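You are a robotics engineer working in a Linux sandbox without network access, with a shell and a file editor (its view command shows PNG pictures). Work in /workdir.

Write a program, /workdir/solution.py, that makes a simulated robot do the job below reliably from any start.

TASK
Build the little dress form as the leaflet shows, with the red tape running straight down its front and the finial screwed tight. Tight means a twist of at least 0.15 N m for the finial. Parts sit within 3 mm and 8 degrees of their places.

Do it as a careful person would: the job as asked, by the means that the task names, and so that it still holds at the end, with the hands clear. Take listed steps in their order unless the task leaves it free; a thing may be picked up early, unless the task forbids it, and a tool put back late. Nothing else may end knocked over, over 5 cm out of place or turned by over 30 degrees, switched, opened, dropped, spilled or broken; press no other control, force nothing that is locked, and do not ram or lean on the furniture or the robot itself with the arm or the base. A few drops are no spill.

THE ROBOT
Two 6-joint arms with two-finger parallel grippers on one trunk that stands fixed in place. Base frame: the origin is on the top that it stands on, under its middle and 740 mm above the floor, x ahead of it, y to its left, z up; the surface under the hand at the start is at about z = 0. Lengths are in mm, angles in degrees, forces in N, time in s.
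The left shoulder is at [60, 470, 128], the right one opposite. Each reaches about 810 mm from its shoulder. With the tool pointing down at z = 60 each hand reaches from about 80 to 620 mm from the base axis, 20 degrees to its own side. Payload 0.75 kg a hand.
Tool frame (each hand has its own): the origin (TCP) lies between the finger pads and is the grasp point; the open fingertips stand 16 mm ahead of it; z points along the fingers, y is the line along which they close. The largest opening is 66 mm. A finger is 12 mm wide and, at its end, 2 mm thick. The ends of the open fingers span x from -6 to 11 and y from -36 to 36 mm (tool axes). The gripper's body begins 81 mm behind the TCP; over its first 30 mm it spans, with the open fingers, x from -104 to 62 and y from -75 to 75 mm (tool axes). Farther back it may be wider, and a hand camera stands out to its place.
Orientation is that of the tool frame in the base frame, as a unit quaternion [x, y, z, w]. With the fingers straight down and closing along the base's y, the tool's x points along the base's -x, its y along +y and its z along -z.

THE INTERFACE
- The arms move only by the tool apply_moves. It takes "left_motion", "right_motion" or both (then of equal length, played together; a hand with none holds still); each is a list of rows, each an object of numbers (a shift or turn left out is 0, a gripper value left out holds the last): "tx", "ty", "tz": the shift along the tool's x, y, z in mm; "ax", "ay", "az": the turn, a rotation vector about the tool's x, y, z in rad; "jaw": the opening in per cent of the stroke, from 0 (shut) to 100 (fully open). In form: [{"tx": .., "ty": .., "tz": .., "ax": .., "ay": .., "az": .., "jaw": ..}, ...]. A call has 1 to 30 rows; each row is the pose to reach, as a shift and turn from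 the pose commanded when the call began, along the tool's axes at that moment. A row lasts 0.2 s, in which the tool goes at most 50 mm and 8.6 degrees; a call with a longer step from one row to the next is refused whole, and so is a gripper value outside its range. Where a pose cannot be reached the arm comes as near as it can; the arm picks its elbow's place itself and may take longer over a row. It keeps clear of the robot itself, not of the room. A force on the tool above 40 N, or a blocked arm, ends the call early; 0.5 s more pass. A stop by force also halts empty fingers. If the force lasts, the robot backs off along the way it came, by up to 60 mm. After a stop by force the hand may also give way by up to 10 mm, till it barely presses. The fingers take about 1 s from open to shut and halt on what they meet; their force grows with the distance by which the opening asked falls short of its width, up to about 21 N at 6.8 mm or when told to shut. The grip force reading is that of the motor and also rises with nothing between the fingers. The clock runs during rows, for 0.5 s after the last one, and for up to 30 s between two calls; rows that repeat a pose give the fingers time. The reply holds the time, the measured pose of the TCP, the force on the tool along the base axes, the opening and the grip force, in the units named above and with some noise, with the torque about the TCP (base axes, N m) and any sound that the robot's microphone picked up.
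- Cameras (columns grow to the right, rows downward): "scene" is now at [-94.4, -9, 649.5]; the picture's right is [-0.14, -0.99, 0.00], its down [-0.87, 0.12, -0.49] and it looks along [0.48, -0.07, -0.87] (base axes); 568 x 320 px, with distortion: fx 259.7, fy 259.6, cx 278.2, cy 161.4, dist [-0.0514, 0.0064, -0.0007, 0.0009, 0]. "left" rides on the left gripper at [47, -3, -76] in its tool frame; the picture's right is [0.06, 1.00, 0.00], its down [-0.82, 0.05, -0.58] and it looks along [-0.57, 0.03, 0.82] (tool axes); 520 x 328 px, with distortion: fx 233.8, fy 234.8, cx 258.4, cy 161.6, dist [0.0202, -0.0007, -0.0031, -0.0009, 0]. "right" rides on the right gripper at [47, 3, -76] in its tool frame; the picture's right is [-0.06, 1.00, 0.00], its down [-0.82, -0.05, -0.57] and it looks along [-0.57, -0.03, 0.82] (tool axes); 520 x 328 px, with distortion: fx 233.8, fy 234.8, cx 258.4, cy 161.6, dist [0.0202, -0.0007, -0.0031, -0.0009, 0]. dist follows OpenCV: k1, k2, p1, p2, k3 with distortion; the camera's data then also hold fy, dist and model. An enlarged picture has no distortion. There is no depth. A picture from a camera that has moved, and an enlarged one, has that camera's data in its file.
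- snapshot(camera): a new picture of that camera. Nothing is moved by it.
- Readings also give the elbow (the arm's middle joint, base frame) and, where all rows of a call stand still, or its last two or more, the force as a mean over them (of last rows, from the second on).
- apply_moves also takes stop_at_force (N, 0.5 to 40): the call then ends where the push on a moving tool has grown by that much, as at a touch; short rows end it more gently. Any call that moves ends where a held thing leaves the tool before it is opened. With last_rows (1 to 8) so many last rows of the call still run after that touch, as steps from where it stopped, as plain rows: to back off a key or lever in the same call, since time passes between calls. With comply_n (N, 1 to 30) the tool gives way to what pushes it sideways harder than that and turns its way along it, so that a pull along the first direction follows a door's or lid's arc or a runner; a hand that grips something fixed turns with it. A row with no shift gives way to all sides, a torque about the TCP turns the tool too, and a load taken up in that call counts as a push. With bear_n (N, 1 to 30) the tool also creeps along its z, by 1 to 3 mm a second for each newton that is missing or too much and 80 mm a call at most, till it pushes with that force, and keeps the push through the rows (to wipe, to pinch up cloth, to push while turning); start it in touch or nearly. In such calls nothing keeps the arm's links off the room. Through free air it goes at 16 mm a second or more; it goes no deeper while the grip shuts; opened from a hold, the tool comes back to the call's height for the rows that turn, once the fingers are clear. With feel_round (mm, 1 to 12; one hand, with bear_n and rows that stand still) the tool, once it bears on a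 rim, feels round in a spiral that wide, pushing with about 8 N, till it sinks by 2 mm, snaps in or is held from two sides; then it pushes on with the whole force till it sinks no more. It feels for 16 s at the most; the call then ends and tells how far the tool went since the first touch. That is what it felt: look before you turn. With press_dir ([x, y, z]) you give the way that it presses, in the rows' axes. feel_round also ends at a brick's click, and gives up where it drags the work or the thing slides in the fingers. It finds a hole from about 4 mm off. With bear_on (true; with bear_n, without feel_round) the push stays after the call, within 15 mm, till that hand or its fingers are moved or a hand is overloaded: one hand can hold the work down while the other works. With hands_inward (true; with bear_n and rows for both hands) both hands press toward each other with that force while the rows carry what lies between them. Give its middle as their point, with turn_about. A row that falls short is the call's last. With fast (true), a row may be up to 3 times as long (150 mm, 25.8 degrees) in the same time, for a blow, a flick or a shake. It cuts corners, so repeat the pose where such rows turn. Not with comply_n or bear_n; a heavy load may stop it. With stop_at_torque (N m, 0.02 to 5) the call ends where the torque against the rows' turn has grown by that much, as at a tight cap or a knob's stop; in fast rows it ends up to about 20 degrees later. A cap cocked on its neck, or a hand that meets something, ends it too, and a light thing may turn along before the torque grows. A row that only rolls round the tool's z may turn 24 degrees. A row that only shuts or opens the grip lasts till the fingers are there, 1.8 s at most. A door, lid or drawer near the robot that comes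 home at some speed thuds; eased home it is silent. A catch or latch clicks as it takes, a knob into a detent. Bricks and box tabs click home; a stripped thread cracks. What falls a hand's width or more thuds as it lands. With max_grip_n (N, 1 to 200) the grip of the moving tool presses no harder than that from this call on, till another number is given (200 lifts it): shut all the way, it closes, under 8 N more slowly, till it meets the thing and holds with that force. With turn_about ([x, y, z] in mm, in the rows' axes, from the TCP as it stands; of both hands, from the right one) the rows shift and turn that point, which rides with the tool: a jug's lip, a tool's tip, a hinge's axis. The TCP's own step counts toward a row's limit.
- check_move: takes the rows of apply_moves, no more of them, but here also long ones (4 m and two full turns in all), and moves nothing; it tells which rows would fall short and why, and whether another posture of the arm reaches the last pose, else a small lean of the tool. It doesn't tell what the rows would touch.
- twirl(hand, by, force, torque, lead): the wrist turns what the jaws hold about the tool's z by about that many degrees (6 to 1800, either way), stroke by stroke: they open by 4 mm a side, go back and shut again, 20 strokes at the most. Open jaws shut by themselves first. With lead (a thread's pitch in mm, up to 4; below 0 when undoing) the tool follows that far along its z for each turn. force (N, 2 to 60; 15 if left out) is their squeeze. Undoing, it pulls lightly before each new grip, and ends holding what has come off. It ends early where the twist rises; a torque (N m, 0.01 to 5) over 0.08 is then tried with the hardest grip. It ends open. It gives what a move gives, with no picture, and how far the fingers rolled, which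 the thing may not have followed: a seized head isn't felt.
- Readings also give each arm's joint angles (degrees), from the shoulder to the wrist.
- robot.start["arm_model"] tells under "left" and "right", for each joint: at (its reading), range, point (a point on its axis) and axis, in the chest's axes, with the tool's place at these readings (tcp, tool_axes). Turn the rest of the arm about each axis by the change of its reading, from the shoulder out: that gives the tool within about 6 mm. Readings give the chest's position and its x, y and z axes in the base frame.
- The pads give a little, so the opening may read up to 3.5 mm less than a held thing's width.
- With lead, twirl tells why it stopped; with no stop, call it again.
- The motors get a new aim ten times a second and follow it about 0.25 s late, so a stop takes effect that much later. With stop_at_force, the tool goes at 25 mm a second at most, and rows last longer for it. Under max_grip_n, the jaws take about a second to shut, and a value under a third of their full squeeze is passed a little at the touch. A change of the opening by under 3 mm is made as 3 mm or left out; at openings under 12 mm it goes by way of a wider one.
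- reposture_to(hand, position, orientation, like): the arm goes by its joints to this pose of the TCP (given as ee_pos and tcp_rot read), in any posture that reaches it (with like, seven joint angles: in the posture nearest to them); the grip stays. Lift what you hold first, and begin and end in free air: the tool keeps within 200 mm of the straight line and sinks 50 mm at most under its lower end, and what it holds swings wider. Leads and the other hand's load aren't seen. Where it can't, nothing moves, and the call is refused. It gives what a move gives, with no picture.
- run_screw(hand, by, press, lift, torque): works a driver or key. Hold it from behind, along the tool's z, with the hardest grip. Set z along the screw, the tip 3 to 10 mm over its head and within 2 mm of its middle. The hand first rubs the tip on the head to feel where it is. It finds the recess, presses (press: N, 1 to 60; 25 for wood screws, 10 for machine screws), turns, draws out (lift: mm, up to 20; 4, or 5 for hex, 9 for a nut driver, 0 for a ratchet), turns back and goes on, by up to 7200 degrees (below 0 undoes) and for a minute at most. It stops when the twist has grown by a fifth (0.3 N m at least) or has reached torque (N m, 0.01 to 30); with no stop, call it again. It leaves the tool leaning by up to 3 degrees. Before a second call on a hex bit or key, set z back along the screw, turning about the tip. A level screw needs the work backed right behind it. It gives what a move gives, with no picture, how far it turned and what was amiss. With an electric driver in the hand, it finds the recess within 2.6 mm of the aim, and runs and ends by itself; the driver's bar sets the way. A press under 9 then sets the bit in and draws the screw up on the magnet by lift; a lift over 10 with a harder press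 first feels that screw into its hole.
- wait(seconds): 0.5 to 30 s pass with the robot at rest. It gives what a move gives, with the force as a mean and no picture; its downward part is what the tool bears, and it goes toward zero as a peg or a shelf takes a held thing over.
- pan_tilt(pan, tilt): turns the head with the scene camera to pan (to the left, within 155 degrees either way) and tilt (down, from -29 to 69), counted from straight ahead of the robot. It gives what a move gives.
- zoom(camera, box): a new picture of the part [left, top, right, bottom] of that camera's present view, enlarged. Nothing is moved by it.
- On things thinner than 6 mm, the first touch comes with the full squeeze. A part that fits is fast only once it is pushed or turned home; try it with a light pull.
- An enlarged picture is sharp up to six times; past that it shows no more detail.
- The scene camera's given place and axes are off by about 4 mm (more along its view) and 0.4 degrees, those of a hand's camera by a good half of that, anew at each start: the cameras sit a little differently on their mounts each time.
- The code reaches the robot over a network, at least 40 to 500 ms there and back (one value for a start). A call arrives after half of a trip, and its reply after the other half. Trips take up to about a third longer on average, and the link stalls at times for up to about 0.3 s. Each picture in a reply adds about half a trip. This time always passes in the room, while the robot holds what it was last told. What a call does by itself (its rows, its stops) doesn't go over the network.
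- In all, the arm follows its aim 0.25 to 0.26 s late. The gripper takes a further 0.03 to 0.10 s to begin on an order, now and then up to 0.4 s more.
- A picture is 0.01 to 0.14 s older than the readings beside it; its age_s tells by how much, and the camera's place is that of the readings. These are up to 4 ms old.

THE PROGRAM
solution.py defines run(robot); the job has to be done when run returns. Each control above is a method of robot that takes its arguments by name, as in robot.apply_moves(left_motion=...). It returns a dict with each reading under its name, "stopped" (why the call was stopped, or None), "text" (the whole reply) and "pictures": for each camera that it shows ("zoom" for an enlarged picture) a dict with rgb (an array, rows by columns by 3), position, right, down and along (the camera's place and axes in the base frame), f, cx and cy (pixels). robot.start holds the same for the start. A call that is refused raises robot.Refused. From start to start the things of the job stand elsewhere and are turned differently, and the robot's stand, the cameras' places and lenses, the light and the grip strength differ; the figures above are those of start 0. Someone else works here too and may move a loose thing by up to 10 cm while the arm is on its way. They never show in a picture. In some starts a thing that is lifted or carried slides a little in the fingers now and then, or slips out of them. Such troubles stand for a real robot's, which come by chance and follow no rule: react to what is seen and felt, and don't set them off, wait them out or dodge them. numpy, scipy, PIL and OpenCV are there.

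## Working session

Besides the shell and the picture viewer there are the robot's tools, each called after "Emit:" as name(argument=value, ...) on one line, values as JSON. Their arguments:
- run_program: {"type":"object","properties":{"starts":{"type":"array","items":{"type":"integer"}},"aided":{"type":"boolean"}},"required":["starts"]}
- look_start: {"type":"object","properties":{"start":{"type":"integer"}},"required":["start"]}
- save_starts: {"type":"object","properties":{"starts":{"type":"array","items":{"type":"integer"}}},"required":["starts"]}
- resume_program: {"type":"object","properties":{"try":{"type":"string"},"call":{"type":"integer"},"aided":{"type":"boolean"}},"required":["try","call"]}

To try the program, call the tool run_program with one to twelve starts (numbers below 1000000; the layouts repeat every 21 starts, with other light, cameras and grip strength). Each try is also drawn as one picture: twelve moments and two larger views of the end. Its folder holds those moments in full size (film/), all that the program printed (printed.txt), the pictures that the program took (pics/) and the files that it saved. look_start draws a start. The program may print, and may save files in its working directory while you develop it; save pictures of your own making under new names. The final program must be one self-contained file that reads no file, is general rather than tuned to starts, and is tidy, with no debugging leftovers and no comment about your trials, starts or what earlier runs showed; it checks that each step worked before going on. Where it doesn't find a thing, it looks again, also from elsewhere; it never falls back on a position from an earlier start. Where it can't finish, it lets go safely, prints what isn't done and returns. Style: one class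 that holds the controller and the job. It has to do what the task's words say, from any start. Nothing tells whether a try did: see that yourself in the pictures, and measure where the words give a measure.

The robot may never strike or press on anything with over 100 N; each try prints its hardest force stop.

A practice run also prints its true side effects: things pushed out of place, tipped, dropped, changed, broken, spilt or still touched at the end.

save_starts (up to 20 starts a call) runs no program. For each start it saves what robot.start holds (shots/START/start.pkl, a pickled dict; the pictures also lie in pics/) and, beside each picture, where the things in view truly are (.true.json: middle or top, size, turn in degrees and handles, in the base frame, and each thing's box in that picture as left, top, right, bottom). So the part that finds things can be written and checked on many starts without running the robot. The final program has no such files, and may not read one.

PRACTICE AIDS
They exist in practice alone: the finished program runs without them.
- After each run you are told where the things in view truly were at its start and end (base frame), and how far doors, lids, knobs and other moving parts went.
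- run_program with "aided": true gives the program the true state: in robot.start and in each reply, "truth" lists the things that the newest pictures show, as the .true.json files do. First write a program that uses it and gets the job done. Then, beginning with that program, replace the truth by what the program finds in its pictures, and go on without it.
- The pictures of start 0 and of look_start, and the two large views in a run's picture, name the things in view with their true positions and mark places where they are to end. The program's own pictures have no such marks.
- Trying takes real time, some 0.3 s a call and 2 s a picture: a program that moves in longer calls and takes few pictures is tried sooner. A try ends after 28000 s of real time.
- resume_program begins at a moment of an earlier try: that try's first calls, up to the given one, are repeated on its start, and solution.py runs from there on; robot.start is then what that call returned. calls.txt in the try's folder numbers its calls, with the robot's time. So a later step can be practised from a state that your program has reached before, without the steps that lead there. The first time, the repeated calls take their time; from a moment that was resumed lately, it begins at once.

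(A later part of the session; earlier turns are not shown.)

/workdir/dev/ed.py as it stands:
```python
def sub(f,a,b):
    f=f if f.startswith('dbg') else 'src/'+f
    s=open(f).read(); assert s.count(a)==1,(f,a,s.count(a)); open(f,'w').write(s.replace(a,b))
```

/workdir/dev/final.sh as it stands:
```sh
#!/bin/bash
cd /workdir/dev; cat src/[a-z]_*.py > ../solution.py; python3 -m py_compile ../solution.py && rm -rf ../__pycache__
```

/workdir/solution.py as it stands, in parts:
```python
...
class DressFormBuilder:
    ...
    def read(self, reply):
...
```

```bash
cd /workdir/dev && cat src/g_build.py src/h_screw.py src/i_steps.py src/z_run.py
```

```text
    # -------------------------------------------------------------- the stack
    def seat(self, name, x=None):
        """The pose in which a part sits on its tenon or on the rod, its tape to the front."""
        below = PARTS[PARTS.index(BEARER[name]):PARTS.index(name)]
        backwards = self.place(below[0])[:3, 1] @ self.front > 0
        return self.place(below[0], x) @ shift(z=sum(map(BODY_HEIGHT.get, below))) @ turn(2, np.pi * backwards)

    def seat_turns(self, name):
        return np.arange(24 if name in ROUND else 1 if name in TAPED else 2) * (15 if name in ROUND else 180) * DEG

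    def off_seat(self, name, x=None):
        """A part's step from its seat; a turn that makes no difference to it is left out."""
        T = inv(self.seat(name, x)) @ self.place(name, x)
        angle = heading(T) if name in ROUND else 0 if name in TAPED else np.pi * round(heading(T) / np.pi)
        return step_of(T @ turn(2, -angle))

    def sits(self, name):
        if name == "foot":
            return True
        off, high = self.off_seat(name), ENTRY[name] + 1 if name == "finial" else 3
        return norm(off[:2]) < 3 and -3 < off[2] < high and norm(off[3:]) < 7 * DEG

    def count_stack(self):
        """Adds to the stack the parts that are seen to sit on it."""
        for name in PARTS[len(self.stack):]:
            if name not in self.stored or self.holder(name) or not self.sits(name):
                return
            if name not in ("foot", "finial"):
                self.learn(lambda x: self.off_seat(name, x), (name, BEARER[name]), spread(0.5, 0.15, 0.2, 3))
            self.stack.append(name)

    def expect_stack(self, twist=None, screwed=0.0):
        """Believes the stack to stand true within its slack, each tenon twisted and the finial screwed by so much."""
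        offsets = {name: inv(self.seat(name)) @ self.place(name) for name in self.stack[1:]}
        for name, T in offsets.items():
            angle, height, doubt = heading(T), 0, spread(0.45, 0.1, 0.1, 1.8)
            if twist is not None and name not in ROUND:
                angle = np.pi * round(angle / np.pi) + twist
            if name == "finial":
                height = np.clip(T[2, 3] - PITCH * screwed / (2 * np.pi), 0, THREAD)
                doubt = spread(0.2, 0.8, 0.3, 1)
            self.rebase(name, lambda x: self.seat(name, x) @ turn(2, angle) @ shift(z=height), (BEARER[name],))
            self.loosen(SLOTS[name], doubt)

    def in_the_way(self):
        """The highest part that lies on the stack without belonging there, if any."""
        axis = self.place("foot")[:2, 3]
        found = [name for name in self.stored if name not in self.stack and not self.holder(name)
                 and norm(self.middle(name)[:2] - axis) < 45]
        return max(found, key=lambda name: self.middle(name)[2], default=None)

    # -------------------------------------------------------------- planning a grip
    def fits(self, hand, poses, prisms, opening):
        """The least room round the arm at these tool poses; -inf if one is out of reach."""
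        run = np.array([self.posture(hand, T) for T in poses])
        if not all(within_limits(q, 2 * DEG) for q in run) or np.ptp(run[:, 5]) > np.pi:
            return -np.inf
        return self.room(hand, run, prisms, opening, table=15).min()

    def pick_options(self, name, T, besides=()):
        """The grips that an arm can take on a part at pose T, also clear of further prisms, the best first."""
        prisms, found = [*self.things(but=(name,)), *besides], []
        for grip in grips(name, upright(T)):
            tool = T @ grip.tool
            if tool[2, 2] > -0.45 or abs(tool[2, 1]) > 0.5:
                continue
            poses = tool, tool @ shift(z=-25), tool @ shift(z=-60), shift(z=25) @ tool
            for hand in HANDS:
                for opening in (66, min(grip.width + 14, 66)):
                    corners = TIP + [(x, y, 0) for x in (-5, 5) for y in (-opening / 2 - 2, opening / 2 + 2)]
                    room = self.fits(hand, poses, prisms, opening)
                    if room > -4 and carry(tool, corners)[:, 2].min() > 0.7:
                        q = self.posture(hand, tool)
                        cost = grip.cost + 10 * np.exp(-room / 6) + (opening < 66) + 2 * abs(tool[2, 1])
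                        cost += sum(4 * np.exp(-norm(q - tried) / 0.4) for tried in self.failed_grips)
                        found.append(Record(cost=cost, hand=hand, grip=grip.tool, kind=grip.kind,
                                            width=grip.width, opening=opening))
                    if room > 8 or room == -np.inf:
                        break
        return sorted(found, key=lambda option: option.cost)

    def hemmed_in(self):
        """A later part that the growing form would put out of easy reach, if any."""
        foot = self.place("foot")
        for name in PARTS[len(self.stack) + 1:]:
            if norm(self.middle(name) - foot[:3, 3]) < 140:
                half = sum(map(BODY_HEIGHT.get, PARTS[:PARTS.index(name)])) / 2
                now, later = (min([99] + [option.cost for option in self.pick_options(name, self.place(name), form)])
                              for form in ([], [prism(foot @ shift(z=half), (16, 0), 27, half)]))
                if later > max(now + 2, 4):
                    return name

    def seat_plan(self, name, hand, grip):
        """How well a hand with this grip sets the part on the stack, and the turn it gives the part."""
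        prisms, seat, best = self.things(but=(name, self.stack[-1])), self.seat(name), (np.inf, 0)
        for angle in self.seat_turns(name):
            T = seat @ turn(2, angle) @ grip
            q = self.posture(hand, shift(z=ENTRY[name] + 8) @ T)
            cost = abs(q[5]) / (120 * DEG) + 4 * np.exp(-(q[2] - LOWEST[2]) / (12 * DEG))
            if cost < best[0]:
                poses = [T, shift(z=ENTRY[name] + 12) @ T]
                if name == "finial":
                    poses.append(seat @ turn(2, angle - FIRST_STROKE) @ shift(z=ENTRY[name] + 3) @ grip)
                room = self.fits(hand, poses, prisms, 50)
                best = min(best, (cost + 10 * np.exp(-room / 5) if room > 0 else np.inf, angle))
        return best

    def direct_grips(self, name, T, seat_costs):
        """The grips that take a part from pose T straight to its seat, the best first."""
        options = self.pick_options(name, T)
        for option in options:
            key = option.hand, option.kind
            if key not in seat_costs:
                seat_costs[key] = self.seat_plan(name, option.hand, option.grip)[0]
            option.cost += seat_costs[key]
        return sorted((option for option in options if option.cost < 12), key=lambda option: option.cost)

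    def table_poses(self, name, hand, grip):
        """Poses on free spots of the table to which a hand can bring a part, as upright as may be."""
        prisms, foot = self.things(but=(name,)), self.place("foot")[:3, 3]
        spots = np.array([(x, y, 20, 0) for x in range(80, 281, 25) for y in range(-300, 301, 30)], float)
        merit = np.minimum(gaps(spots, prisms), 85) - 0.1 * norm(spots[:, :3] - foot, axis=1)
        spots = spots[np.argsort(-merit)][:40]
        spots = spots[gaps(spots, prisms) > SOLIDS[name][0].high[0] + 10]
        found = []
        for tilt in np.arange(0, 101, 10) * DEG:
            part = grip @ turn(1, -np.sign(grip[2, 0]) * tilt) @ inv(grip)
            part = shift(*-carry(part, middle_of(name)) * [1, 1, 0]) @ part
            part = shift(z=-lowest(name, part)) @ part
            if (carry(part @ grip, HAND_BALLS[:, :3])[:, 2] - HAND_BALLS[:, 3]).min() < 8:
                continue
            for x, y, _, _ in spots:
                for angle in self.random.uniform(-np.pi, np.pi, 6):
                    T = shift(x, y) @ turn(2, angle) @ part
                    poses = T @ grip, shift(z=25) @ T @ grip, T @ grip @ shift(z=-40)
                    if self.fits(hand, poses, prisms, 66) > 12:
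                        found.append(T)
                        break
            if found:
                break
        return found

    def choose_grip(self, name, onward):
        """A grip that goes on to the seat if there is one, else one that brings the part to a better spot."""
        T = self.place(name)
        direct = self.direct_grips(name, T, {}) if onward and upright(T) else []
        for spare in (6, 0):
            for option in direct[:20]:
                if self.accepts(option.hand, T @ option.grip, spare):
                    return option
            for option in self.pick_options(name, T)[:20]:
                hand, grip = option.hand, option.grip
                if self.accepts(hand, T @ grip, spare) and self.table_poses(name, hand, grip):
                    return option
        raise Setback(f"no hand can take the {name}")

    # -------------------------------------------------------------- picking up and letting go
    def attach(self, name, hand):
        self.rebase(name, lambda x: inv(self.tool(hand, x)) @ self.place(name, x), (hand, name))
        self.arms[hand].load, self.arms[hand].width = name, self.arms[hand].opening

    def pick(self, name, option):
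        hand, grip = option.hand, option.grip
        self.failed_grips.append(self.posture(hand, self.place(name) @ grip))
        self.travel(hand, self.posture(hand, self.place(name) @ grip @ shift(z=-60)))
        if abs(self.arms[hand].opening - option.opening) > 3:
            self.set_jaws(hand, option.opening)
        for back in (22, 5, 0):
            if not self.keep_in_sight(hand, name):
                raise Setback(f"the {name} is hidden from the hand")
            if back:
                self.glide(hand, self.place(name) @ grip @ shift(z=-back), 12)
        self.set_jaws(hand, min(option.width + 14, 66))
        spot = shift(*carry(self.place(name) @ grip, TIP))
        for rises in ((3, 1.4, 0), (-0.3,), (-0.6,)):
            if self.lower(hand, TIP, spot, rises, 1) < 0.8:
                break
        self.set_jaws(hand, 0)
        self.taken_upright = upright(self.place(name))
        self.attach(name, hand)
        self.loosen(SLOTS[name], spread(1.0, 0.7, 1.5, 2))
        self.glide(hand, shift(z=25) @ self.tool(hand), 8)
        self.check_load(hand)
        self.failed_grips.clear()

    def has_hold(self, hand):
        arm = self.arms[hand]
        return arm.opening > max(2, 0.4 * arm.width)

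    def check_load(self, hand, view=None):
        name = self.arms[hand].load
        self.loosen(SLOTS[name], spread(0.2, 0.3, 0.3, 0.3))
        if not (self.has_hold(hand) and self.track(view or self.take(hand), name, 2 * LOOSE)):
            raise Setback(f"the {name} is not seen in the hand")

    def let_go(self, hand):
        """Opens the fingers by a little first, so that the part comes to rest between them."""
        arm, name = self.arms[hand], self.arms[hand].load
        self.relax(hand)
        if name:
            self.rebase(name, lambda x: self.place(name, x), (hand, name))
            arm.load = None
        for more in (5, 12):
            self.set_jaws(hand, arm.opening + more)

    def put_down(self, hand, onward):
        name = self.arms[hand].load
        grip, seat_costs, best = inv(self.grip_pose(name)), {}, (np.inf, None)
        for T in self.table_poses(name, hand, grip)[:20]:
            direct = self.direct_grips(name, T, seat_costs) if onward and self.taken_upright else []
            best = min(best, (direct[0].cost if direct else 99, T @ grip), key=lambda entry: entry[0])
            if best[0] < 2.5:
                break
        T = best[1]
        if T is None:
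            raise Setback(f"there is no room to put the {name} down")
        self.travel(hand, self.posture(hand, shift(z=25) @ T))
        seen = self.track(self.take(hand), name, 2 * LOOSE)
        spot = shift(*carry(self.tool(hand), TIP) - (0, 0, lowest(name, self.place(name))))
        self.lower(hand, TIP, spot, np.arange(7 if seen else 22, -6, -2.5), 3 if seen else 20)
        self.let_go(hand)
        self.set_jaws(hand, 66)
        self.glide(hand, self.tool(hand) @ shift(z=-40), 12)
        self.loosen(SLOTS[name], spread(1, 1, 1.5, 2))
        if not (self.taken_upright and self.track(self.take(hand), name, LOOSE)):
            self.park(hand)
            self.forget(name)

    # -------------------------------------------------------------- setting on the stack
    def watch_joint(self, name, hand):
        """Looks at the carried part and the top of the stack from the hand and from the head."""
        view = self.take(hand)
        self.check_load(hand, view)
        seen = [self.measure(view, other) for other in self.stack[::-1]]
        view = self.close_up(self.seat(name)[:3, 3] + [0, 0, 8], 110)
        seen += [self.track(view, other, spread(1, 0.2, 0.5, 2)) for other in self.stack[:-4:-1]]
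        if not any(seen):
            raise Setback("the stack is not where it was")
        self.track(view, name, spread(1.5, 1.5, 2, 2))

    def over_seat(self, name, angle, rise):
        """The tool pose that holds the carried part so high over its seat."""
        return self.seat(name) @ turn(2, angle) @ shift(z=rise) @ inv(self.grip_pose(name))

    def line_up(self, name, hand, angle, rise):
        """Holds the carried part square over its seat, however it has shifted in the fingers."""
        for _ in range(3):
            self.glide(hand, self.over_seat(name, angle, rise), 5)
            self.watch_joint(name, hand)
            amiss = between(self.tool(hand), self.over_seat(name, angle, rise))
            if norm(amiss[:3]) < 4 and norm(amiss[3:]) < 1.4 * DEG:
                return

    def dip(self, name, hand, attempt):
        """Lowers the carried part onto its tenon or rod, farther aside at each attempt; True if it goes home."""
        entry, point = ENTRY[name], self.grip_pose(name)[:3, 3]
        aim = self.seat(name) @ turn(2, 2.4 * attempt) @ shift(0.45 * np.sqrt(max(attempt - 1, 0)))
        height = self.lower(hand, point, aim, entry + np.arange(4, -7, -1.3), entry + 1)
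        if name == "finial":
            return height < THREAD + 0.9 + 0.2 * attempt
        if height > entry - 2.5:
            return False
        aim = self.seat(name) @ shift(*self.off_seat(name)[:2] / 2)
        self.lower(hand, point, aim, np.append(np.arange(height - 2.5, 0, -3), (-1.5, -3.5)), np.inf, 4.5)
        self.loosen(SLOTS[name], spread(0.3, 0.3, 0.5, 0.5))
        self.track(self.take(hand), name, LOOSE)
        return self.off_seat(name)[2] < 3.5 and norm(self.off_seat(name)[3:5]) < 7 * DEG

    def set_on(self, name, hand, angle):
        self.travel(hand, self.posture(hand, self.over_seat(name, angle, ENTRY[name] + 14)))
        self.watch_joint(name, hand)
        for attempt in range(14):
            self.line_up(name, hand, angle, ENTRY[name] + 5)
            if self.dip(name, hand, attempt):
                break
            self.glide(hand, shift(z=ENTRY[name] + 10 - self.off_seat(name)[2]) @ self.tool(hand), 5)
        else:
            self.put_down(hand, True)
            raise Setback(f"the {name} does not go on")
        if name == "finial":
            rise = self.off_seat(name)[2] - 2.5
            self.sweep(hand, lambda angle: self.over_seat(name, angle, rise), angle, angle - FIRST_STROKE)
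            self.expect_stack(-SLACK)
        self.let_go(hand)
        self.glide(hand, shift(z=14) @ self.tool(hand), 8)
        self.set_jaws(hand, 66)
        self.confirm_seated(name, hand)

    def confirm_seated(self, name, hand):
        self.loosen(SLOTS[name], spread(0.7, 1, 1, 1.5))
        for other in self.stack[1:]:
            self.loosen(SLOTS[other], spread(0.2, 0.02, 0.05, 0.7))
        if self.tape.get(name) == "inferred":
            del self.tape[name]
        view = self.take(hand)
        if self.track(view, name, LOOSE):
            for other in self.stack[:-4:-1]:
                self.track(view, other, spread(1, 0.2, 0.5, 2))
            if name in TAPED:
                self.find_tape(name)
            self.count_stack()
        if name not in self.stack:
            raise Setback(f"the {name} does not sit right")

    # -------------------------------------------------------------- screwing the finial
    def at_finial(self, azimuth, lean, rise=0.0):
        """The tool pose with the fingers on either side of the finial, well clear of the cap."""
        return shift(*self.seat("finial")[:3, 3] + (0, 0, 13.5 + rise)) @ tool_turn(azimuth, lean) @ shift(*-PAD)

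    def azimuth(self, plan):
        """Where the hand stands round the rod, counted like the plan's angles."""
        return plan.middle + wrap(heading(self.tool(plan.hand) @ turn(2, np.pi / 2)) - np.pi / 2 - plan.middle)

    def stroke_plan(self):
        """The hand and lean that can turn the finial farthest in one stroke, with that stroke's middle and span."""
        prisms, azimuths, plans = self.things(but=ROUND), np.arange(144) * -5 * DEG, []
        for hand in HANDS:
            for lean in np.arange(-30, 31, 5) * DEG:
                run = np.array([self.posture(hand, self.at_finial(azimuth, lean, 4)) for azimuth in azimuths])
                good = [within_limits(q, 8 * DEG) for q in run] & (self.room(hand, run, prisms, 50) > 10)
                for first in range(72):
                    stroke = run[first:first + np.argmin(np.append(good[first:first + 35], False))]
                    if len(stroke) > 12 and abs(np.diff(stroke, axis=0)).max() < 1:
                        span, bend = (len(stroke) - 1) * 5 * DEG, stroke[:, 2].mean() - LOWEST[2]
                        merit = span - 2 * abs(lean) - 2 * np.exp(-bend / (12 * DEG)) - 0.1 * abs(stroke[:, 5].mean())
                        plans.append(Record(merit=merit, hand=hand, lean=lean, span=span,
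                                            middle=azimuths[first] - span / 2))
        if not plans:
            raise Setback("no hand can turn the finial")
        return max(plans, key=lambda plan: plan.merit)

    def circle(self, plan, start, end, rise=-1.0, **options):
        """Carries the fingers round the rod, bearing down lightly unless raised; True if the torque ended that."""
        return self.sweep(plan.hand, lambda azimuth: self.at_finial(azimuth, plan.lean, rise), start, end,
                          rise > 0, **options)

    def watch_top(self, hand, from_head=True):
        """Looks where the top of the form stands."""
        def shows_top(view):
            seen = [self.measure(view, name) for name in ("shoulder", "neck", "cap")]
            return self.track(view, "finial", spread(1, 1.5, 1, 0)), any(seen)

        finial, rest = shows_top(self.take(hand))
        if from_head or not (finial and rest):
            again = shows_top(self.close_up(self.middle("neck"), 110))
            finial, rest = finial or again[0], rest or again[1]
        if not (finial and rest and self.sits("finial")):
            raise Setback("the top of the form is not where it was")

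    def straddle(self, plan):
        """Brings the open fingers down on either side of the finial."""
        self.park(other_hand(plan.hand))
        self.set_jaws(plan.hand, 66)
        self.travel(plan.hand, self.posture(plan.hand, self.at_finial(plan.middle, plan.lean, 22)))
        self.watch_top(plan.hand)
        self.glide(plan.hand, self.at_finial(plan.middle, plan.lean, 4), 5)
        self.set_jaws(plan.hand, FINIAL_GRIP + 17)

    def pinch(self, plan, azimuth):
        """Takes a new grip on the finial; from there the hand draws it over the middle of the foot."""
        self.circle(plan, self.azimuth(plan), azimuth, 3)
        self.watch_top(plan.hand, from_head=self.snug)
        for _ in range(4):
            if norm(self.trim(plan.hand, PAD, carry(self.at_finial(azimuth, plan.lean), PAD))) < 1.2:
                break
        self.set_jaws(plan.hand, 0)
        if abs(self.arms[plan.hand].opening - FINIAL_GRIP) > 1.0:
            raise Setback("the fingers do not sit on the finial")
        self.expect_stack()

    def run_down(self, plan):
        """Screws the finial on by one stroke, which ends early where it gets snug."""
        start = plan.middle + plan.span / 2
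        self.pinch(plan, start)
        self.snug = self.circle(plan, start, start - plan.span, stop_at_torque=0.07)
        self.expect_stack(-SLACK, start - self.azimuth(plan))

    def twist_felt(self, hand):
        """The torque with which the hand turns the finial, without the wrist's own friction."""
        moments = [self.reply[hand + "_moment"]]
        moments += [self.read(self.robot.wait(seconds=0.5))[hand + "_moment"] for _ in range(2)]
        axis = self.tool(hand)[:3, 2]
        return (np.mean(moments, axis=0) @ axis + WRIST_FRICTION) / axis[2]

    def wrench(self, plan):
        """Turns the snug finial on by small steps, until the torque is ample or the fingers slip."""
        arm, azimuths = self.arms[plan.hand], plan.middle + np.append(21, np.arange(15, -22, -3)) * DEG
        self.pinch(plan, azimuths[0])
        felt, peak, opening = [0.0], 0.0, arm.opening
        for start, end in zip(azimuths, azimuths[1:]):
            self.circle(plan, start, end)
            felt.append(self.twist_felt(plan.hand))
            peak = max(peak, np.mean(felt[-2:]))
            if peak > AMPLE or (peak > 0.13 and felt[-1] < peak - 0.04) or arm.opening < opening - 0.7:
                break
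        self.snug = peak > 0.08
        self.torques += [peak] * int(self.snug)
        self.circle(plan, end, end + max(felt[-1], 0.02) / STACK_STIFFNESS)
        self.expect_stack(-SLACK)

    def tight_enough(self):
        """Whether to stop tightening; the more often that was tried, the less margin is asked."""
        wanted = ENOUGH if len(self.torques) < 3 else TIGHT + 0.015 if len(self.torques) < 6 else 0
        return max(self.torques, default=0) > wanted

    def twist_of(self, name):
        """How far a part is turned from the line of the foot's tenon."""
        return wrap(2 * (heading(self.place(name)) - heading(self.place("foot")))) / 2

    def straighten(self, plan):
        """Turns the wound-up form back by its finial, within the slack of the tenons, until the tape is in line."""
        for _ in range(4):
            now = self.azimuth(plan)
            self.circle(plan, now, now - self.twist_of("shoulder"))
            self.expect_stack(0)
            self.watch_top(plan.hand)
            if abs(self.twist_of("shoulder")) < 1.5 * DEG:
                break
        self.straight = True

    def tighten(self):
        """Screws the finial down stroke by stroke, tightens it and turns the form straight again."""
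        plan = self.stroke_plan()
        self.straddle(plan)
        self.snug = self.snug or self.off_seat("finial")[2] < 0.7
        if self.tight_enough():
            self.pinch(plan, plan.middle)
        else:
            for _ in range(int(1.5 * THREAD / PITCH * 2 * np.pi / plan.span) + 8):
                (self.wrench if self.snug else self.run_down)(plan)
                if self.tight_enough():
                    break
                self.let_go(plan.hand)
            else:
                raise Setback("the finial does not get tight")
        self.straighten(plan)
        self.let_go(plan.hand)

    # -------------------------------------------------------------- the steps in their order
    def advance(self):
        """Brings the next part one step nearer to its seat."""
        wanted = PARTS[len(self.stack)]
        held = next((arm.load for arm in self.arms.values() if arm.load), None)
        name = held or self.in_the_way() or self.hemmed_in() or wanted
        onward = name == wanted
        if not self.holder(name):
            if onward and name in TAPED and upright(self.place(name)):
                self.find_tape(name)
            self.pick(name, self.choose_grip(name, onward))
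        hand = self.holder(name)
        cost, angle = self.seat_plan(name, hand, inv(self.grip_pose(name))) if onward else (np.inf, 0)
        if np.isfinite(cost) and self.taken_upright and not self.in_the_way():
            self.set_on(name, hand, angle)
        else:
            self.put_down(hand, onward)

    def withdraw(self, hand):
        """Lifts a hand from whatever it is at; a part that it has lost is taken as missing."""
        arm = self.arms[hand]
        if arm.load and not self.has_hold(hand):
            self.forget(arm.load)
            arm.load = None
        if not arm.load and arm.opening < 60:
            self.let_go(hand)
        for rise in () if self.is_parked(hand) else (45, 30, 15):
            if within_limits(self.posture(hand, shift(z=rise) @ self.tool(hand))):
                self.glide(hand, shift(z=rise) @ self.tool(hand), 8)
                break
        if not arm.load and arm.opening < 60:
            self.set_jaws(hand, 66)

    def recover(self, keep_load):
        """Gets the hands clear and finds out how things stand; a part still held is kept or put down."""
        for hand in sorted(HANDS, key=self.is_parked):
            self.withdraw(hand)
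            if self.arms[hand].load:
                if keep_load:
                    return
                self.put_down(hand, False)
            self.park(hand)
        self.review()

    def faults(self):
        """What is not done, as far as was last seen and felt."""
        if len(self.stack) < len(PARTS):
            return ["not built in: " + ", ".join(PARTS[len(self.stack):])]
        checks = {"the finial is not tight": max(self.torques, default=0) > TIGHT,
                  "the finial is not down on the cap": self.off_seat("finial")[2] < 3,
                  "the tape does not run straight": abs(self.twist_of("shoulder")) < 5 * DEG}
        return [fault for fault, passed in checks.items() if not passed]

    def step(self):
        """Does what comes next; True once the form is seen to be finished, with the hands clear."""
        if self.front is None:
            self.clear_view()
            self.find_front()
        self.survey(hands_first=len(self.failed_grips) % 3 == 2)
        for hand in HANDS:
            if len(self.arms[hand].used) < 7:
                self.calibrate(hand)
        if len(self.stack) < len(PARTS):
            self.advance()
            return False
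        if not self.straight:
            self.tighten()
        self.recover(keep_load=False)
        if self.faults():
            self.straight = False
            raise Setback("; ".join(self.faults()))
        return True

    def build(self):
        mishaps, setbacks, reason = (Setback, self.robot.Refused, np.linalg.LinAlgError), 0, "too many steps"
        for _ in range(70):
            try:
                if setbacks:
                    self.recover(keep_load=setbacks == 1)
                if self.step():
                    print(f"The dress form is built, its finial tightened with {max(self.torques):.2f} N m.")
                    return
                setbacks = 0
            except mishaps as mishap:
                setbacks, reason = setbacks + 1, mishap
                if setbacks > 6:
                    break
        for _ in range(3):
            with suppress(*mishaps):
                self.recover(keep_load=False)
                break
        print(f"Gave up ({reason}). Not done: {'; '.join(self.faults()) or 'the last check'}.")


def run(robot):
    DressFormBuilder(robot).build()
```

```bash
cd /workdir/dev && cat src/c_vision.py
```

```text
def loft(profile, power):
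    """Surface points and normals of a solid whose level sections are superellipses."""
    profile = np.array(profile, float)
    rings, cuts = profile[:, :4], profile[:, 4]
    sides = np.diff(rings, axis=0)
    lengths = np.concatenate([[99], np.hypot(sides[:, 0], sides[:, 1]), [99]])
    ways = np.vstack([[0, 1, 1, 0], sides / lengths[1:-1, None], [0, -1, -1, 0]])
    rows, slopes, creases = [], [], []
    for k, ring in enumerate(rings):
        cut = min(cuts[k], lengths[k] / 2, lengths[k + 1] / 2)
        before, after = ways[k], ways[k + 1]
        if k:
            rows += list(np.linspace(rows[-1], ring - cut * before, int(lengths[k] / 2.5) + 2)[1:-1])
            slopes += [before] * (len(rows) - len(slopes))
        if before[:2] @ after[:2] < np.cos(24 * DEG) and cuts[k] < 3:
            creases.append(len(rows) + 2)
        for t in np.linspace(0, 1, 5):
            rows.append(ring - cut * (1 - t) ** 2 * before + cut * t ** 2 * after)
            slopes.append((1 - t) * before + t * after)
    rows, slopes = np.array(rows), np.array(slopes)
    angle = np.linspace(0, 2 * np.pi, 96 if rings[:, 1].max() > 12 else 48, endpoint=False)
    radius = (abs(np.cos(angle)) ** power + abs(np.sin(angle)) ** power) ** (-1 / power)
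    u, v = radius * np.cos(angle), radius * np.sin(angle)
    du, dv = -np.sign(v) * abs(v) ** (power - 1), np.sign(u) * abs(u) ** (power - 1)

    def sweep(table):
        z, a, b, c = table.T[:, :, None]
        return np.stack([a * u, c + b * v, z + 0 * u], -1).reshape(-1, 3)

    points = sweep(rows)
    round_way = np.stack([rows[:, 1:2] * du, rows[:, 2:3] * dv, 0 * rows[:, :1] * u], -1).reshape(-1, 3)
    normals = np.cross(round_way, sweep(slopes))
    index = np.arange(len(points)).reshape(len(rows), -1)
    pairs = np.vstack([np.c_[index[:-1].ravel(), index[1:].ravel()],
                       np.c_[index[1:-1].ravel(), np.roll(index[1:-1], 1, 1).ravel()]])
    return Record(rows=rows, power=power, points=points, round_way=round_way, pairs=pairs,
                  normals=normals / norm(normals, axis=1, keepdims=True),
                  creases=index[creases].ravel(), low=points.min(0), high=points.max(0))


SOLIDS = {name: [loft(*profile) for profile in PROFILES[name]] for name in PARTS}
FINGER = loft(*FINGER_PROFILE)
BODY_HEIGHT = {name: PROFILES[name][0][0][-1][0] for name in PARTS}


def inside(solid, points, margin):
    """Which points lie deeper in the solid than the margin."""
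    z = points[..., 2]
    a, b, c = (np.interp(z, solid.rows[:, 0], solid.rows[:, i]) for i in (1, 2, 3))
    u = abs(points[..., 0]) / np.maximum(a - margin, 0.01)
    v = abs(points[..., 1] - c) / np.maximum(b - margin, 0.01)
    level = (z > solid.low[2] + 0.6 * margin) & (z < solid.high[2] - 0.6 * margin)
    return level & (u ** solid.power + v ** solid.power < 1)


def hidden_by(solid, T, points):
    """Which points, in the camera's frame, the solid at pose T hides."""
    local, eye = carry(inv(T), points), inv(T)[:3, 3]
    ray = (eye - local) / norm(eye - local, axis=1, keepdims=True) + 1e-9
    walls = np.stack([(solid.low - local) / ray, (solid.high - local) / ray])
    near, far = np.maximum(walls.min(0).max(1), 0.8), walls.max(0).min(1)
    hit = far > near
    if hit.any():
        depth = near[hit, None] + (far - near)[hit, None] * np.linspace(0, 1, 24) ** 1.5
        hit[hit] = inside(solid, local[hit, None] + depth[..., None] * ray[hit, None], 0.4).any(1)
    return hit


# ------------------------------------------------------------------ pictures
def view_of(picture):
    """An undistorted picture with its lens."""
    rgb, f, centre = picture["rgb"], picture["f"], np.array([picture["cx"], picture["cy"]])
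    if picture.get("dist") is not None:
        lens = np.array([[f, 0, centre[0]], [0, picture.get("fy", f), centre[1]], [0, 0, 1]])
        plain = np.array([[f, 0, centre[0]], [0, f, centre[1]], [0, 0, 1]])
        maps = cv2.initUndistortRectifyMap(lens, np.array(picture["dist"], float), None, plain,
                                           rgb.shape[1::-1], cv2.CV_32FC1)
        rgb = cv2.remap(rgb, *maps, cv2.INTER_CUBIC, borderMode=cv2.BORDER_REPLICATE)
    return Record(rgb=rgb, image=cv2.GaussianBlur(rgb.astype(np.float32), (0, 0), 0.8), f=f,
                  centre=centre, size=np.array(rgb.shape[1::-1]), edge_maps={},
                  solids=[], balls=np.zeros((0, 4)))


def camera_pose(picture):
    U, _, V = np.linalg.svd(np.c_[picture["right"], picture["down"], picture["along"]])
    return pose(U @ V, picture["position"])


def pixels(view, points):
    return view.centre + view.f * points[..., :2] / np.maximum(points[..., 2:], 1)


def sample(image, places):
    places = places.astype(np.float32)
    return cv2.remap(image, places[..., 0], places[..., 1], cv2.INTER_LINEAR,
                     borderMode=cv2.BORDER_REPLICATE)


def tones(colours):
    """Brightness and two hues, on scales where equal steps make equally clear edges."""
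    r, g, b = np.moveaxis(np.log(colours + 12), -1, 0)
    return np.stack([(r + g + b) / 3, 4 * (r - g), 2 * (b - g)], -1)


def visible(view, name, T, points):
    """Which points of a part at pose T the camera sees, away from where it meets other parts."""
    points = carry(T, points)
    at = pixels(view, points)
    seen = (points[:, 2] > 20) & (at > 4).all(1) & (at < view.size - 5).all(1)
    for solid in SOLIDS[name]:
        seen[seen] = ~hidden_by(solid, T, points[seen])
    for owner, solid, place in view.solids:
        if owner != name and seen.any():
            seen[seen] = ~(hidden_by(solid, place, points[seen])
                           | inside(solid, carry(inv(place), points[seen]), -2.0))
    ray = points / norm(points, axis=1, keepdims=True)
    along = np.clip(ray @ view.balls[:, :3].T, 0, norm(points, axis=1, keepdims=True))
    miss = norm(along[..., None] * ray[:, None] - view.balls[:, :3], axis=2)
    return seen & (miss > view.balls[:, 3]).all(1)


def blending(view, name, points):
    """Which points of a part, in the camera's frame, are seen against another part of its shade."""
    behind = points * (1 + 120 / norm(points, axis=1, keepdims=True))
    return np.any([hidden_by(solid, place, behind) for owner, solid, place in view.solids
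                   if owner not in (None, name) and (owner in DARK) == (name in DARK)], axis=0)


def outline(view, name, T, gap=4):
    """The visible silhouette and creases of a part at pose T in the camera's frame."""
    eye = inv(T)[:3, 3]
    rims, creases = [], []
    for solid in SOLIDS[name]:
        facing = ((eye - solid.points) * solid.normals).sum(1)
        i, j = solid.pairs[facing[solid.pairs].prod(1) < 0].T
        share = (facing[i] / (facing[i] - facing[j]))[:, None]
        both = np.c_[solid.points, solid.normals]
        rims.append(np.c_[both[i] * (1 - share) + both[j] * share, np.ones(len(i))])
        k = solid.creases[facing[solid.creases] > 0]
        across = np.cross(solid.round_way[k], eye - solid.points[k])
        creases.append(np.c_[solid.points[k], across, np.zeros(len(k))])
    edges = np.vstack(rims + creases)
    edges = edges[visible(view, name, T, edges[:, :3])]
    at = pixels(view, carry(T, edges[:, :3]))
    rim = edges[:, 6] > 0
    apart = rim | (norm(at[:, None] - at[rim], axis=2).min(1, initial=99) > 3)
    keep = np.flatnonzero(apart)[np.unique((at[apart] // gap) @ [1, 4096], return_index=True)[1]]
    points, normals, at = edges[keep, :3], edges[keep, 3:6], at[keep]
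    across = (normals @ T[:3, :3].T)[:, :2]
    length = norm(across, axis=1, keepdims=True) + 1e-9
    scale = view.f / carry(T, points)[:, 2]
    slope = normals * scale[:, None] / length
    return Record(points=points, at=at, across=across / length, rim=rim[keep], scale=scale,
                  jacobian=np.c_[slope, np.cross(points, slope)])


def find_edges(view, edges, reach):
    """For each outline point, the offset and strength of the best edge across it."""
    steps = np.arange(-np.ceil(reach) - 2, np.ceil(reach) + 3)
    line = edges.at[:, None] + steps[:, None] * edges.across[:, None]
    along = (edges.across[:, ::-1] * [1, -1])[:, None]
    colours = sum(sample(view.image, line + k * along) for k in (-1.5, 0, 1.5)) / 3
    shades = tones(colours)
    strength = norm(shades[:, 3:-1] - shades[:, 1:-3], axis=2)
    rise = norm(colours[:, 2:] - colours[:, :-2], axis=2)
    peak = (rise[:, 1:-1] >= rise[:, :-2]) & (rise[:, 1:-1] >= rise[:, 2:])
    score = peak * np.sqrt(np.minimum(strength, 0.6)) * np.exp(-0.75 * (steps[2:-2] / reach) ** 2)
    row, best = np.arange(len(score)), score.argmax(1)
    a, b, c = (rise[row, best + k] for k in range(3))
    offset = steps[2:-2][best] + np.clip(0.5 * (a - c) / np.minimum(a - 2 * b + c, -1e-3), -0.5, 0.5)
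    return offset, strength[row, best] * peak[row, best]


def edge_map(view, blur):
    """Edge strength in eight directions."""
    if blur not in view.edge_maps:
        shades = tones(cv2.GaussianBlur(view.image, (0, 0), blur))
        gx, gy = (cv2.Sobel(shades, -1, *order) * blur / 3 for order in ((1, 0), (0, 1)))
        steep = [norm(gx * np.cos(a) + gy * np.sin(a), axis=2) for a in np.arange(8) * np.pi / 8]
        view.edge_maps[blur] = np.clip(np.array(steep) - np.roll(steep, 4, axis=0), 0, 0.3)
    return view.edge_maps[blur]


def search(view, edges, T, doubt):
    """The pose within the doubt about T that lays the outline best on the picture's edges."""
    random = np.random.default_rng(0)
    root = np.linalg.cholesky(doubt + 1e-12 * np.eye(6))
    some = slice(None, None, max(1, len(edges.points) // 70))
    points = edges.points[some]
    way = np.round(np.arctan2(*edges.across[some].T[::-1]) * 8 / np.pi).astype(int) % 8
    best = np.zeros((1, 6))
    for count, width, blur, keep in ((2500, 1.4, 3.5, 25), (60, 0.3, 2, 6), (100, 0.12, 1.2, 1)):
        draws = np.repeat(best, count, axis=0)
        draws[1:] += width * random.standard_normal(draws[1:].shape)
        steps = draws @ root.T
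        moved = points + steps[:, None, :3] + np.cross(steps[:, None, 3:], points)
        at = np.clip(np.round(pixels(view, carry(T, moved))).astype(int), 0, view.size - 1)
        score = edge_map(view, blur)[way, at[..., 1], at[..., 0]].mean(1)
        best = draws[np.argsort(-score * np.exp(-0.006 * (draws ** 2).sum(1)))[:keep]]
    return T @ nudge(root @ best[0])


def fit_part(view, name, expected, doubt):
    """Fits a part's outline. Gives its pose, that pose's covariance and the share of edges found."""
    T, edges = expected, outline(view, name, expected)
    if len(edges.points) < 20:
        return None
    if ((edges.jacobian @ doubt) * edges.jacobian).sum(1).mean() > 2.0 ** 2:
        T = search(view, edges, T, doubt)
    prior = np.zeros((7, 7))
    prior[:6, :6] = inv(doubt + spread(0.3, 0.3, 0.3, 0.3))
    prior[6, 6] = 0.15 ** -2
    for reach in (5, 3.5, 2.5, 2.5):
        edges = outline(view, name, T)
        if len(edges.points) < 20:
            return None
        offset, strength = find_edges(view, edges, reach)
        # The seventh unknown is a swelling of the silhouette; neighbouring points err together.
        J = np.c_[edges.jacobian, edges.scale * edges.rim]
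        noise = np.square(np.where(edges.rim, 0.15, 0.4) * edges.scale) + 0.25 ** 2
        trust = np.clip((strength - 0.04) / 0.12, 0, 1) * min(0.3, 25 / len(J)) / noise
        step, drawn = np.zeros(7), np.append(between(expected, T), 0)
        for share in (1, 0.7, 0.5, 0.4):
            weight = trust / (1 + ((offset - J @ step) / (reach * share)) ** 2) ** 2
            information = J.T @ (weight[:, None] * J)
            step = np.linalg.solve(information + prior, J.T @ (weight * offset) - prior @ drawn)
        T = T @ nudge(step[:6])
    found = (abs(offset - J @ step) < np.maximum(1.0, 0.4 * edges.scale)) & (strength > 0.06)
    # The pictures' own verdict, with the pull of the expected pose taken out again.
    loose = prior.copy()
    loose[:6, :6] = inv(spread(20, 20, 20, 20))
    covariance = inv(information + loose)
    free = covariance @ (J.T @ (weight * offset) - information @ step)
    clear = edges.rim & ~blending(view, name, carry(T, edges.points))
    return Record(pose=T, measured=T @ nudge(free[:6]), covariance=covariance[:6, :6], edges=edges,
                  share=np.average(found, weights=np.where(clear, 1, 0.3)), count=int(found.sum()))


# ------------------------------------------------------------------ finding things by their colour
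def materials(view):
    """Masks of what each pixel shows, judged against the green of the table."""
    r, g, b = np.moveaxis(np.log(view.image + 4), -1, 0)
    shades = np.stack([g, r - g, b - g], -1)
    greenness = shades[..., 1] + 0.5 * shades[..., 2]
    lit = (view.image[..., 1] > 50) & (shades[..., 1] < np.percentile(shades[..., 1], 40))
    table = lit & (greenness <= np.percentile(greenness[lit], 60)) if lit.any() else ~lit
    light, red, blue = np.moveaxis(shades - np.median(shades[table], axis=0), -1, 0)
    warm = (red > 0.115) & (red - 1.2 * blue > 0.14)
    other = ~warm & ((red > 0.115) | (red + blue > 0.14))
    return Record(light=light, red=red, warm=warm, iron=other & (light < -0.35),
                  paper=other & (light > -0.2), table=~warm & ~other, tape=red > 0.62)


def silhouette(view, name, T, shrink=1):
    mask = np.zeros(view.size[::-1] // shrink, np.uint8)
    for solid in SOLIDS[name]:
        rings = solid.points.reshape(len(solid.rows), -1, 3)[:, ::3]
        rings = np.concatenate([rings[:-1:3], rings[-1:]])
        at = np.clip(((pixels(view, carry(T, rings)) + 0.5) / shrink - 0.5) * 8, -3e4, 3e4).astype(np.int32)
        for k in range(len(at) - 1):
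            cv2.fillConvexPoly(mask, cv2.convexHull(at[k:k + 2].reshape(-1, 2)), 1, shift=3)
    return mask


def grown(mask, by):
    by = 2 * int(round(by)) + 1
    return cv2.dilate(mask.astype(np.uint8), cv2.getStructuringElement(cv2.MORPH_ELLIPSE, (by, by))) > 0


def on_level(view, camera, at, height):
    """Where the rays through pixels meet a level."""
    flat = (np.array(at, float) - view.centre) / view.f
    ray = np.concatenate([flat, np.ones_like(flat[..., :1])], -1) @ camera[:3, :3].T
    return camera[:3, 3] + ray * (height - camera[2, 3]) / np.minimum(ray[..., 2:], -1e-3)


def middle_of(name):
    return np.array([0, 0, BODY_HEIGHT[name] / 2])


def lowest(name, T):
    return min(carry(T, solid.points)[:, 2].min() for solid in SOLIDS[name])


def resting_poses(name):
    """The ways in which a part can lie on the table, upright first, each with its middle over the origin."""
    level, a, b, _ = SOLIDS[name][0].rows.T
    balance = (0, 0, np.average(level, weights=a * b * np.gradient(level)))
    points = np.vstack([solid.points[::2] for solid in SOLIDS[name]]) - balance
    k = np.arange(1500) + 0.5
    z = k / 750 - 1
    downs = np.c_[np.sqrt(1 - z * z) * np.cos(2.39996 * k), np.sqrt(1 - z * z) * np.sin(2.39996 * k), z]
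    heights = (downs @ points.T).max(1)
    found = [np.array([0, 0, -1.0])]
    for i in np.argsort(heights):
        if heights[i] <= heights[downs @ downs[i] > np.cos(12 * DEG)].min():
            alike = [np.arccos(np.clip(down @ downs[i], -1, 1)) for down in found]
            if name in ROUND:
                alike = [abs(np.arccos(down[2]) - np.arccos(downs[i, 2])) for down in found]
            if min(alike) > 25 * DEG and (downs[i, 2] < 0.99 or name in TENONED[1:]):
                found.append(downs[i])
    poses = []
    for down in found:
        T = turn(1, np.pi - np.arccos(down[2])) @ turn(2, -np.arctan2(down[1], down[0]))
        T = T @ shift(*-middle_of(name))
        poses.append(shift(z=-lowest(name, T)) @ T)
    return poses


RESTING = {name: resting_poses(name) for name in PARTS[1:]} | {"foot": [pose()]}


def match_part(view, camera, stuff, name, point, poses, known):
    """The poses among these, shifted near a point, whose silhouettes cover the part's colour best."""
    shrink, size = 3, tuple(view.size // 3)
    own = (stuff.warm | stuff.iron if name == "foot" else stuff.warm) & ~known
    own, hidden = (cv2.resize(mask[:size[1] * 3, :size[0] * 3].astype(np.float32), size,
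                              interpolation=cv2.INTER_AREA) for mask in (own, known))
    scale = view.f / norm(point - camera[:3, 3]) / shrink
    slack = int(14 * scale) + 1
    covered, own = (np.pad(mask, slack) for mask in (own + 0.6 * hidden, own))
    found = []
    for T in poses:
        middle = carry(T, middle_of(name))
        at = pixels(view, carry(inv(camera), point))
        T = shift(*on_level(view, camera, at, middle[2]) - middle) @ T
        inner = silhouette(view, name, inv(camera) @ T, shrink)
        band = grown(inner, 6 * scale) & (inner == 0)
        overlap = cv2.matchTemplate(covered, inner.astype(np.float32), cv2.TM_CCORR)
        overlap /= inner.sum() + 1 + cv2.matchTemplate(own, band.astype(np.float32), cv2.TM_CCORR)
        _, score, _, best = cv2.minMaxLoc(overlap)
        moved = on_level(view, camera, [at, at + shrink * (np.array(best) - slack)], middle[2])
        found.append((score, shift(*moved[1] - moved[0]) @ T))
    return sorted(found, key=lambda entry: -entry[0])


def right_side_up(view, stuff, T, light):
    """Whether the hem plate, whose outline is alike from both sides, shows its pale tenon where pose T would."""
    toward = inv(T)[2, 3] / norm(T[:3, 3])
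    at = pixels(view, carry(T, np.array([[0, 0, (BODY_HEIGHT["hem"] + 8) * (toward > 0)]])))
    return abs(toward) < 0.4 or (sample(stuff.light, at[None]).item() > light + 0.3) == (toward > 0)


def likeness(view, stuff, name, fit, known):
    """How well a fitted part agrees with the picture in edges, area and shade: 0 to 1."""
    inner = silhouette(view, name, fit.pose) > 0
    own = stuff.warm | stuff.iron if name == "foot" else stuff.warm
    band = grown(inner, 6 * fit.edges.scale.mean()) & ~inner & ~known
    inner &= ~known
    if not inner.any():
        return 0.0
    overlap = (own & inner).sum() / (inner.sum() + (own & band).sum())
    around = grown(inner, 20 * fit.edges.scale.mean()) & stuff.table
    light, ground = np.median(stuff.light[inner]), np.median(stuff.light[around]) if around.any() else 0
    shade = light < ground - 0.2 if name in DARK else light > ground - 0.35
    shade &= name != "hem" or right_side_up(view, stuff, fit.pose, light)
    return overlap * fit.share * (1 if shade else 0.5)


def guesses(view, camera, stuff, name, point, rests, known):
    """Fits of a part that rests in one of these ways near a point, as (likeness, pose)."""
    matches = []
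    for rest in rests:
        upright = rest[2, 2] > 0.999
        turns = np.arange(24 if not upright else 12 if name in TAPED + ("hem",) else 1) * 15 * DEG
        best = match_part(view, camera, stuff, name, point, [turn(2, a) @ rest for a in turns], known)
        if not upright:
            matches += [(score, T, spread(2, 2, 6, 6)) for score, T in best[:16 if name in ROUND else 4]]
            continue
        turns = range(0, 180, 30) if name in PARTS[:2] else (0, 180) if name in TAPED else (0,)
        matches += [(best[0][0], best[0][1] @ turn(2, a * DEG), spread(2, 2, 0.5, 0.1 if name in ROUND else 10))
                    for a in turns]
    found = []
    for score, T, doubt in sorted(matches, key=lambda match: -match[0])[:32 if name in ROUND else 12]:
        fit = fit_part(view, name, inv(camera) @ T, doubt) if score > 0.55 else None
        if fit:
            found.append((likeness(view, stuff, name, fit, known) - 0.03 * (T[2, 2] < 0.99), camera @ fit.pose))
    return found


def tape_sides(view, stuff, name, T):
    """The share of red along the middle of a section's front and of its back; None where unseen."""
    rows = SOLIDS[name][0].rows
    rows = rows[(rows[:, 0] > 3) & (rows[:, 0] < BODY_HEIGHT[name] - 3)]
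    scale = view.f / T[2, 3]
    red = cv2.dilate(stuff.red, np.ones((int(2 * scale) * 2 + 1,) * 2))
    shares = []
    for side in (-1, 1):
        line = np.c_[0 * rows[:, 0], rows[:, 3] + side * rows[:, 2], rows[:, 0]]
        normal = np.gradient(line, axis=0) @ [[0, 0, 0], [0, 0, -side], [0, side, 0]]
        eye = inv(T)[:3, 3] - line
        facing = (normal * eye).sum(1) > 0.2 * norm(normal, axis=1) * norm(eye, axis=1)
        line = line[facing & visible(view, name, T, line)]
        at = pixels(view, carry(T, line))
        clear = len(line) > 4 and norm(at[0] - at[-1]) > 8 and 4 * scale * abs(np.cos(np.arctan2(*eye[0, :2]))) > 2.5
        shares.append(np.mean(sample(red, at[None]) > 0.5) if clear else None)
    return shares


def blobs(view, camera, stuff, known):
    """Places on the table where something of a part's colour lies."""
    count, labels, stats, centres = cv2.connectedComponentsWithStats((stuff.warm & ~known).astype(np.uint8))
    found = []
    for k in range(1, count):
        point = on_level(view, camera, centres[k], 18)
        area = stats[k, cv2.CC_STAT_AREA] * (norm(point - camera[:3, 3]) / view.f) ** 2
        if 90 < area < 16000 and -200 < point[0] < 520 and abs(point[1]) < 560:
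            ring = grown(labels == k, 4) & ~grown(labels == k, 1)
            if stuff.table[ring].mean() > 0.25 or (stuff.iron | known)[ring].mean() > 0.8:
                found.append((-stuff.table[ring].mean() - stuff.iron[ring].mean() / 2, point))
    return [point for _, point in sorted(found, key=lambda entry: entry[0])]


def find_leaflet(view, camera, stuff):
    """The pose of the leaflet's lower edge, with the print facing -y, or None."""
    up = np.array([0, np.sin(LEAFLET_LEAN), np.cos(LEAFLET_LEAN)])
    half, gap = LEAFLET_WIDTH / 2, 7
    pairs = [((x, 0, 0) + gap * up, (x, -gap, 0)) for x in np.linspace(20 - half, half - 20, 14)]
    pairs += [((side * (half - gap), 0, 0) + rise * up, (side * (half + gap), 0, 0) + rise * up)
              for side in (-1, 1) for rise in (12, 28, 44, 60)]
    bright = ((stuff.light > 0.05) & ~stuff.table).astype(np.float32)
    maps = [np.pad(cv2.GaussianBlur(mask, (0, 0), 1.0), 1) for mask in (bright, stuff.table.astype(np.float32))]
    rim = np.argwhere(grown(stuff.table, 1) & cv2.morphologyEx(bright, cv2.MORPH_OPEN, np.ones((3, 3))).astype(bool))
    places = on_level(view, camera, rim[::3, ::-1], 0)
    tries = np.array([(x, y, a) for x, y, _ in places[abs(places).max(1) < 650] for a in np.arange(90) * 4 * DEG])
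    if not len(tries):
        return None
    for _ in range(2):
        points = np.einsum("nij,pkj->npki", spin(2, tries[:, 2]), np.array(pairs))
        points[..., :2] += tries[:, None, None, :2]
        at = np.clip(np.round(pixels(view, carry(inv(camera), points))).astype(int) + 1, 0, view.size + 1)
        score = (maps[0][at[..., 0, 1], at[..., 0, 0]] * maps[1][at[..., 1, 1], at[..., 1, 0]])
        score = score[:, :14].mean(1) * (0.3 + 0.7 * score[:, 14:].mean(1))
        best = tries[score.argmax()]
        tries = best + np.random.default_rng(0).normal(0, (5, 5, 1.5 * DEG), (1500, 3))
    return shift(*best[:2]) @ turn(2, best[2]) if score.max() > 0.33 else None
```

```bash
cd /workdir/dev && ./final.sh && awk 'length>120{print FILENAME": "FNR": "length}' ../solution.py; python3 - <<'E'
import re,ast
s=open('/workdir/solution.py').read()
t=ast.parse(s)
names=set()
for n in ast.walk(t):
    if isinstance(n,(ast.FunctionDef,ast.ClassDef)): names.add(n.name)
for n in t.body:
    if isinstance(n,ast.Assign):
        for x in ast.walk(n.targets[0]):
            if isinstance(x,ast.Name): names.add(x.id)
print([n for n in names if len(re.findall(r'\b'+n+r'\b',s))<2])
print(len(re.findall(r'stuff\.tape|\.tape\b',s)), re.findall(r'stuff\.(\w+)',s).count('paper'), re.findall(r'stuff\.(\w+)',s).count('tape'))
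E
python3 -m pyflakes ../solution.py 2>&1 | head; cp -r src src_old5
```

```text
['__init__']
9 0 0
python3.13: No module named pyflakes
```

```bash
cd /workdir/dev && python3 - <<'E'
from ed import sub
sub('src/c_vision.py','''    return Record(light=light, red=red, warm=warm, iron=other & (light < -0.35),
                  paper=other & (light > -0.2), table=~warm & ~other, tape=red > 0.62)''','''    return Record(light=light, red=red, warm=warm, iron=other & (light < -0.35), table=~warm & ~other)''')
E
cat ed.py; ./final.sh; grep -n "iron=other" ../solution.py
```

```text
def sub(f,a,b):
    f=f if f.startswith('dbg') else 'src/'+f
    s=open(f).read(); assert s.count(a)==1,(f,a,s.count(a)); open(f,'w').write(s.replace(a,b))
462:    return Record(light=light, red=red, warm=warm, iron=other & (light < -0.35),Traceback (most recent call last):
  File "<stdin>", line 2, in <module>
  File "/workdir/dev/ed.py", line 3, in sub
    s=open(f).read(); assert s.count(a)==1,(f,a,s.count(a)); open(f,'w').write(s.replace(a,b))
      ~~~~^^^
FileNotFoundError: [Errno 2] No such file or directory: 'src/src/c_vision.py'
```

```bash
cd /workdir/dev && python3 - <<'E'
from ed import sub
sub('c_vision.py','''    return Record(light=light, red=red, warm=warm, iron=other & (light < -0.35),
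                  paper=other & (light > -0.2), table=~warm & ~other, tape=red > 0.62)''','''    return Record(light=light, red=red, warm=warm, iron=other & (light < -0.35), table=~warm & ~other)''')
E
./final.sh; grep -n "iron=other" ../solution.py
```

```text
462:    return Record(light=light, red=red, warm=warm, iron=other & (light < -0.35), table=~warm & ~other)
```

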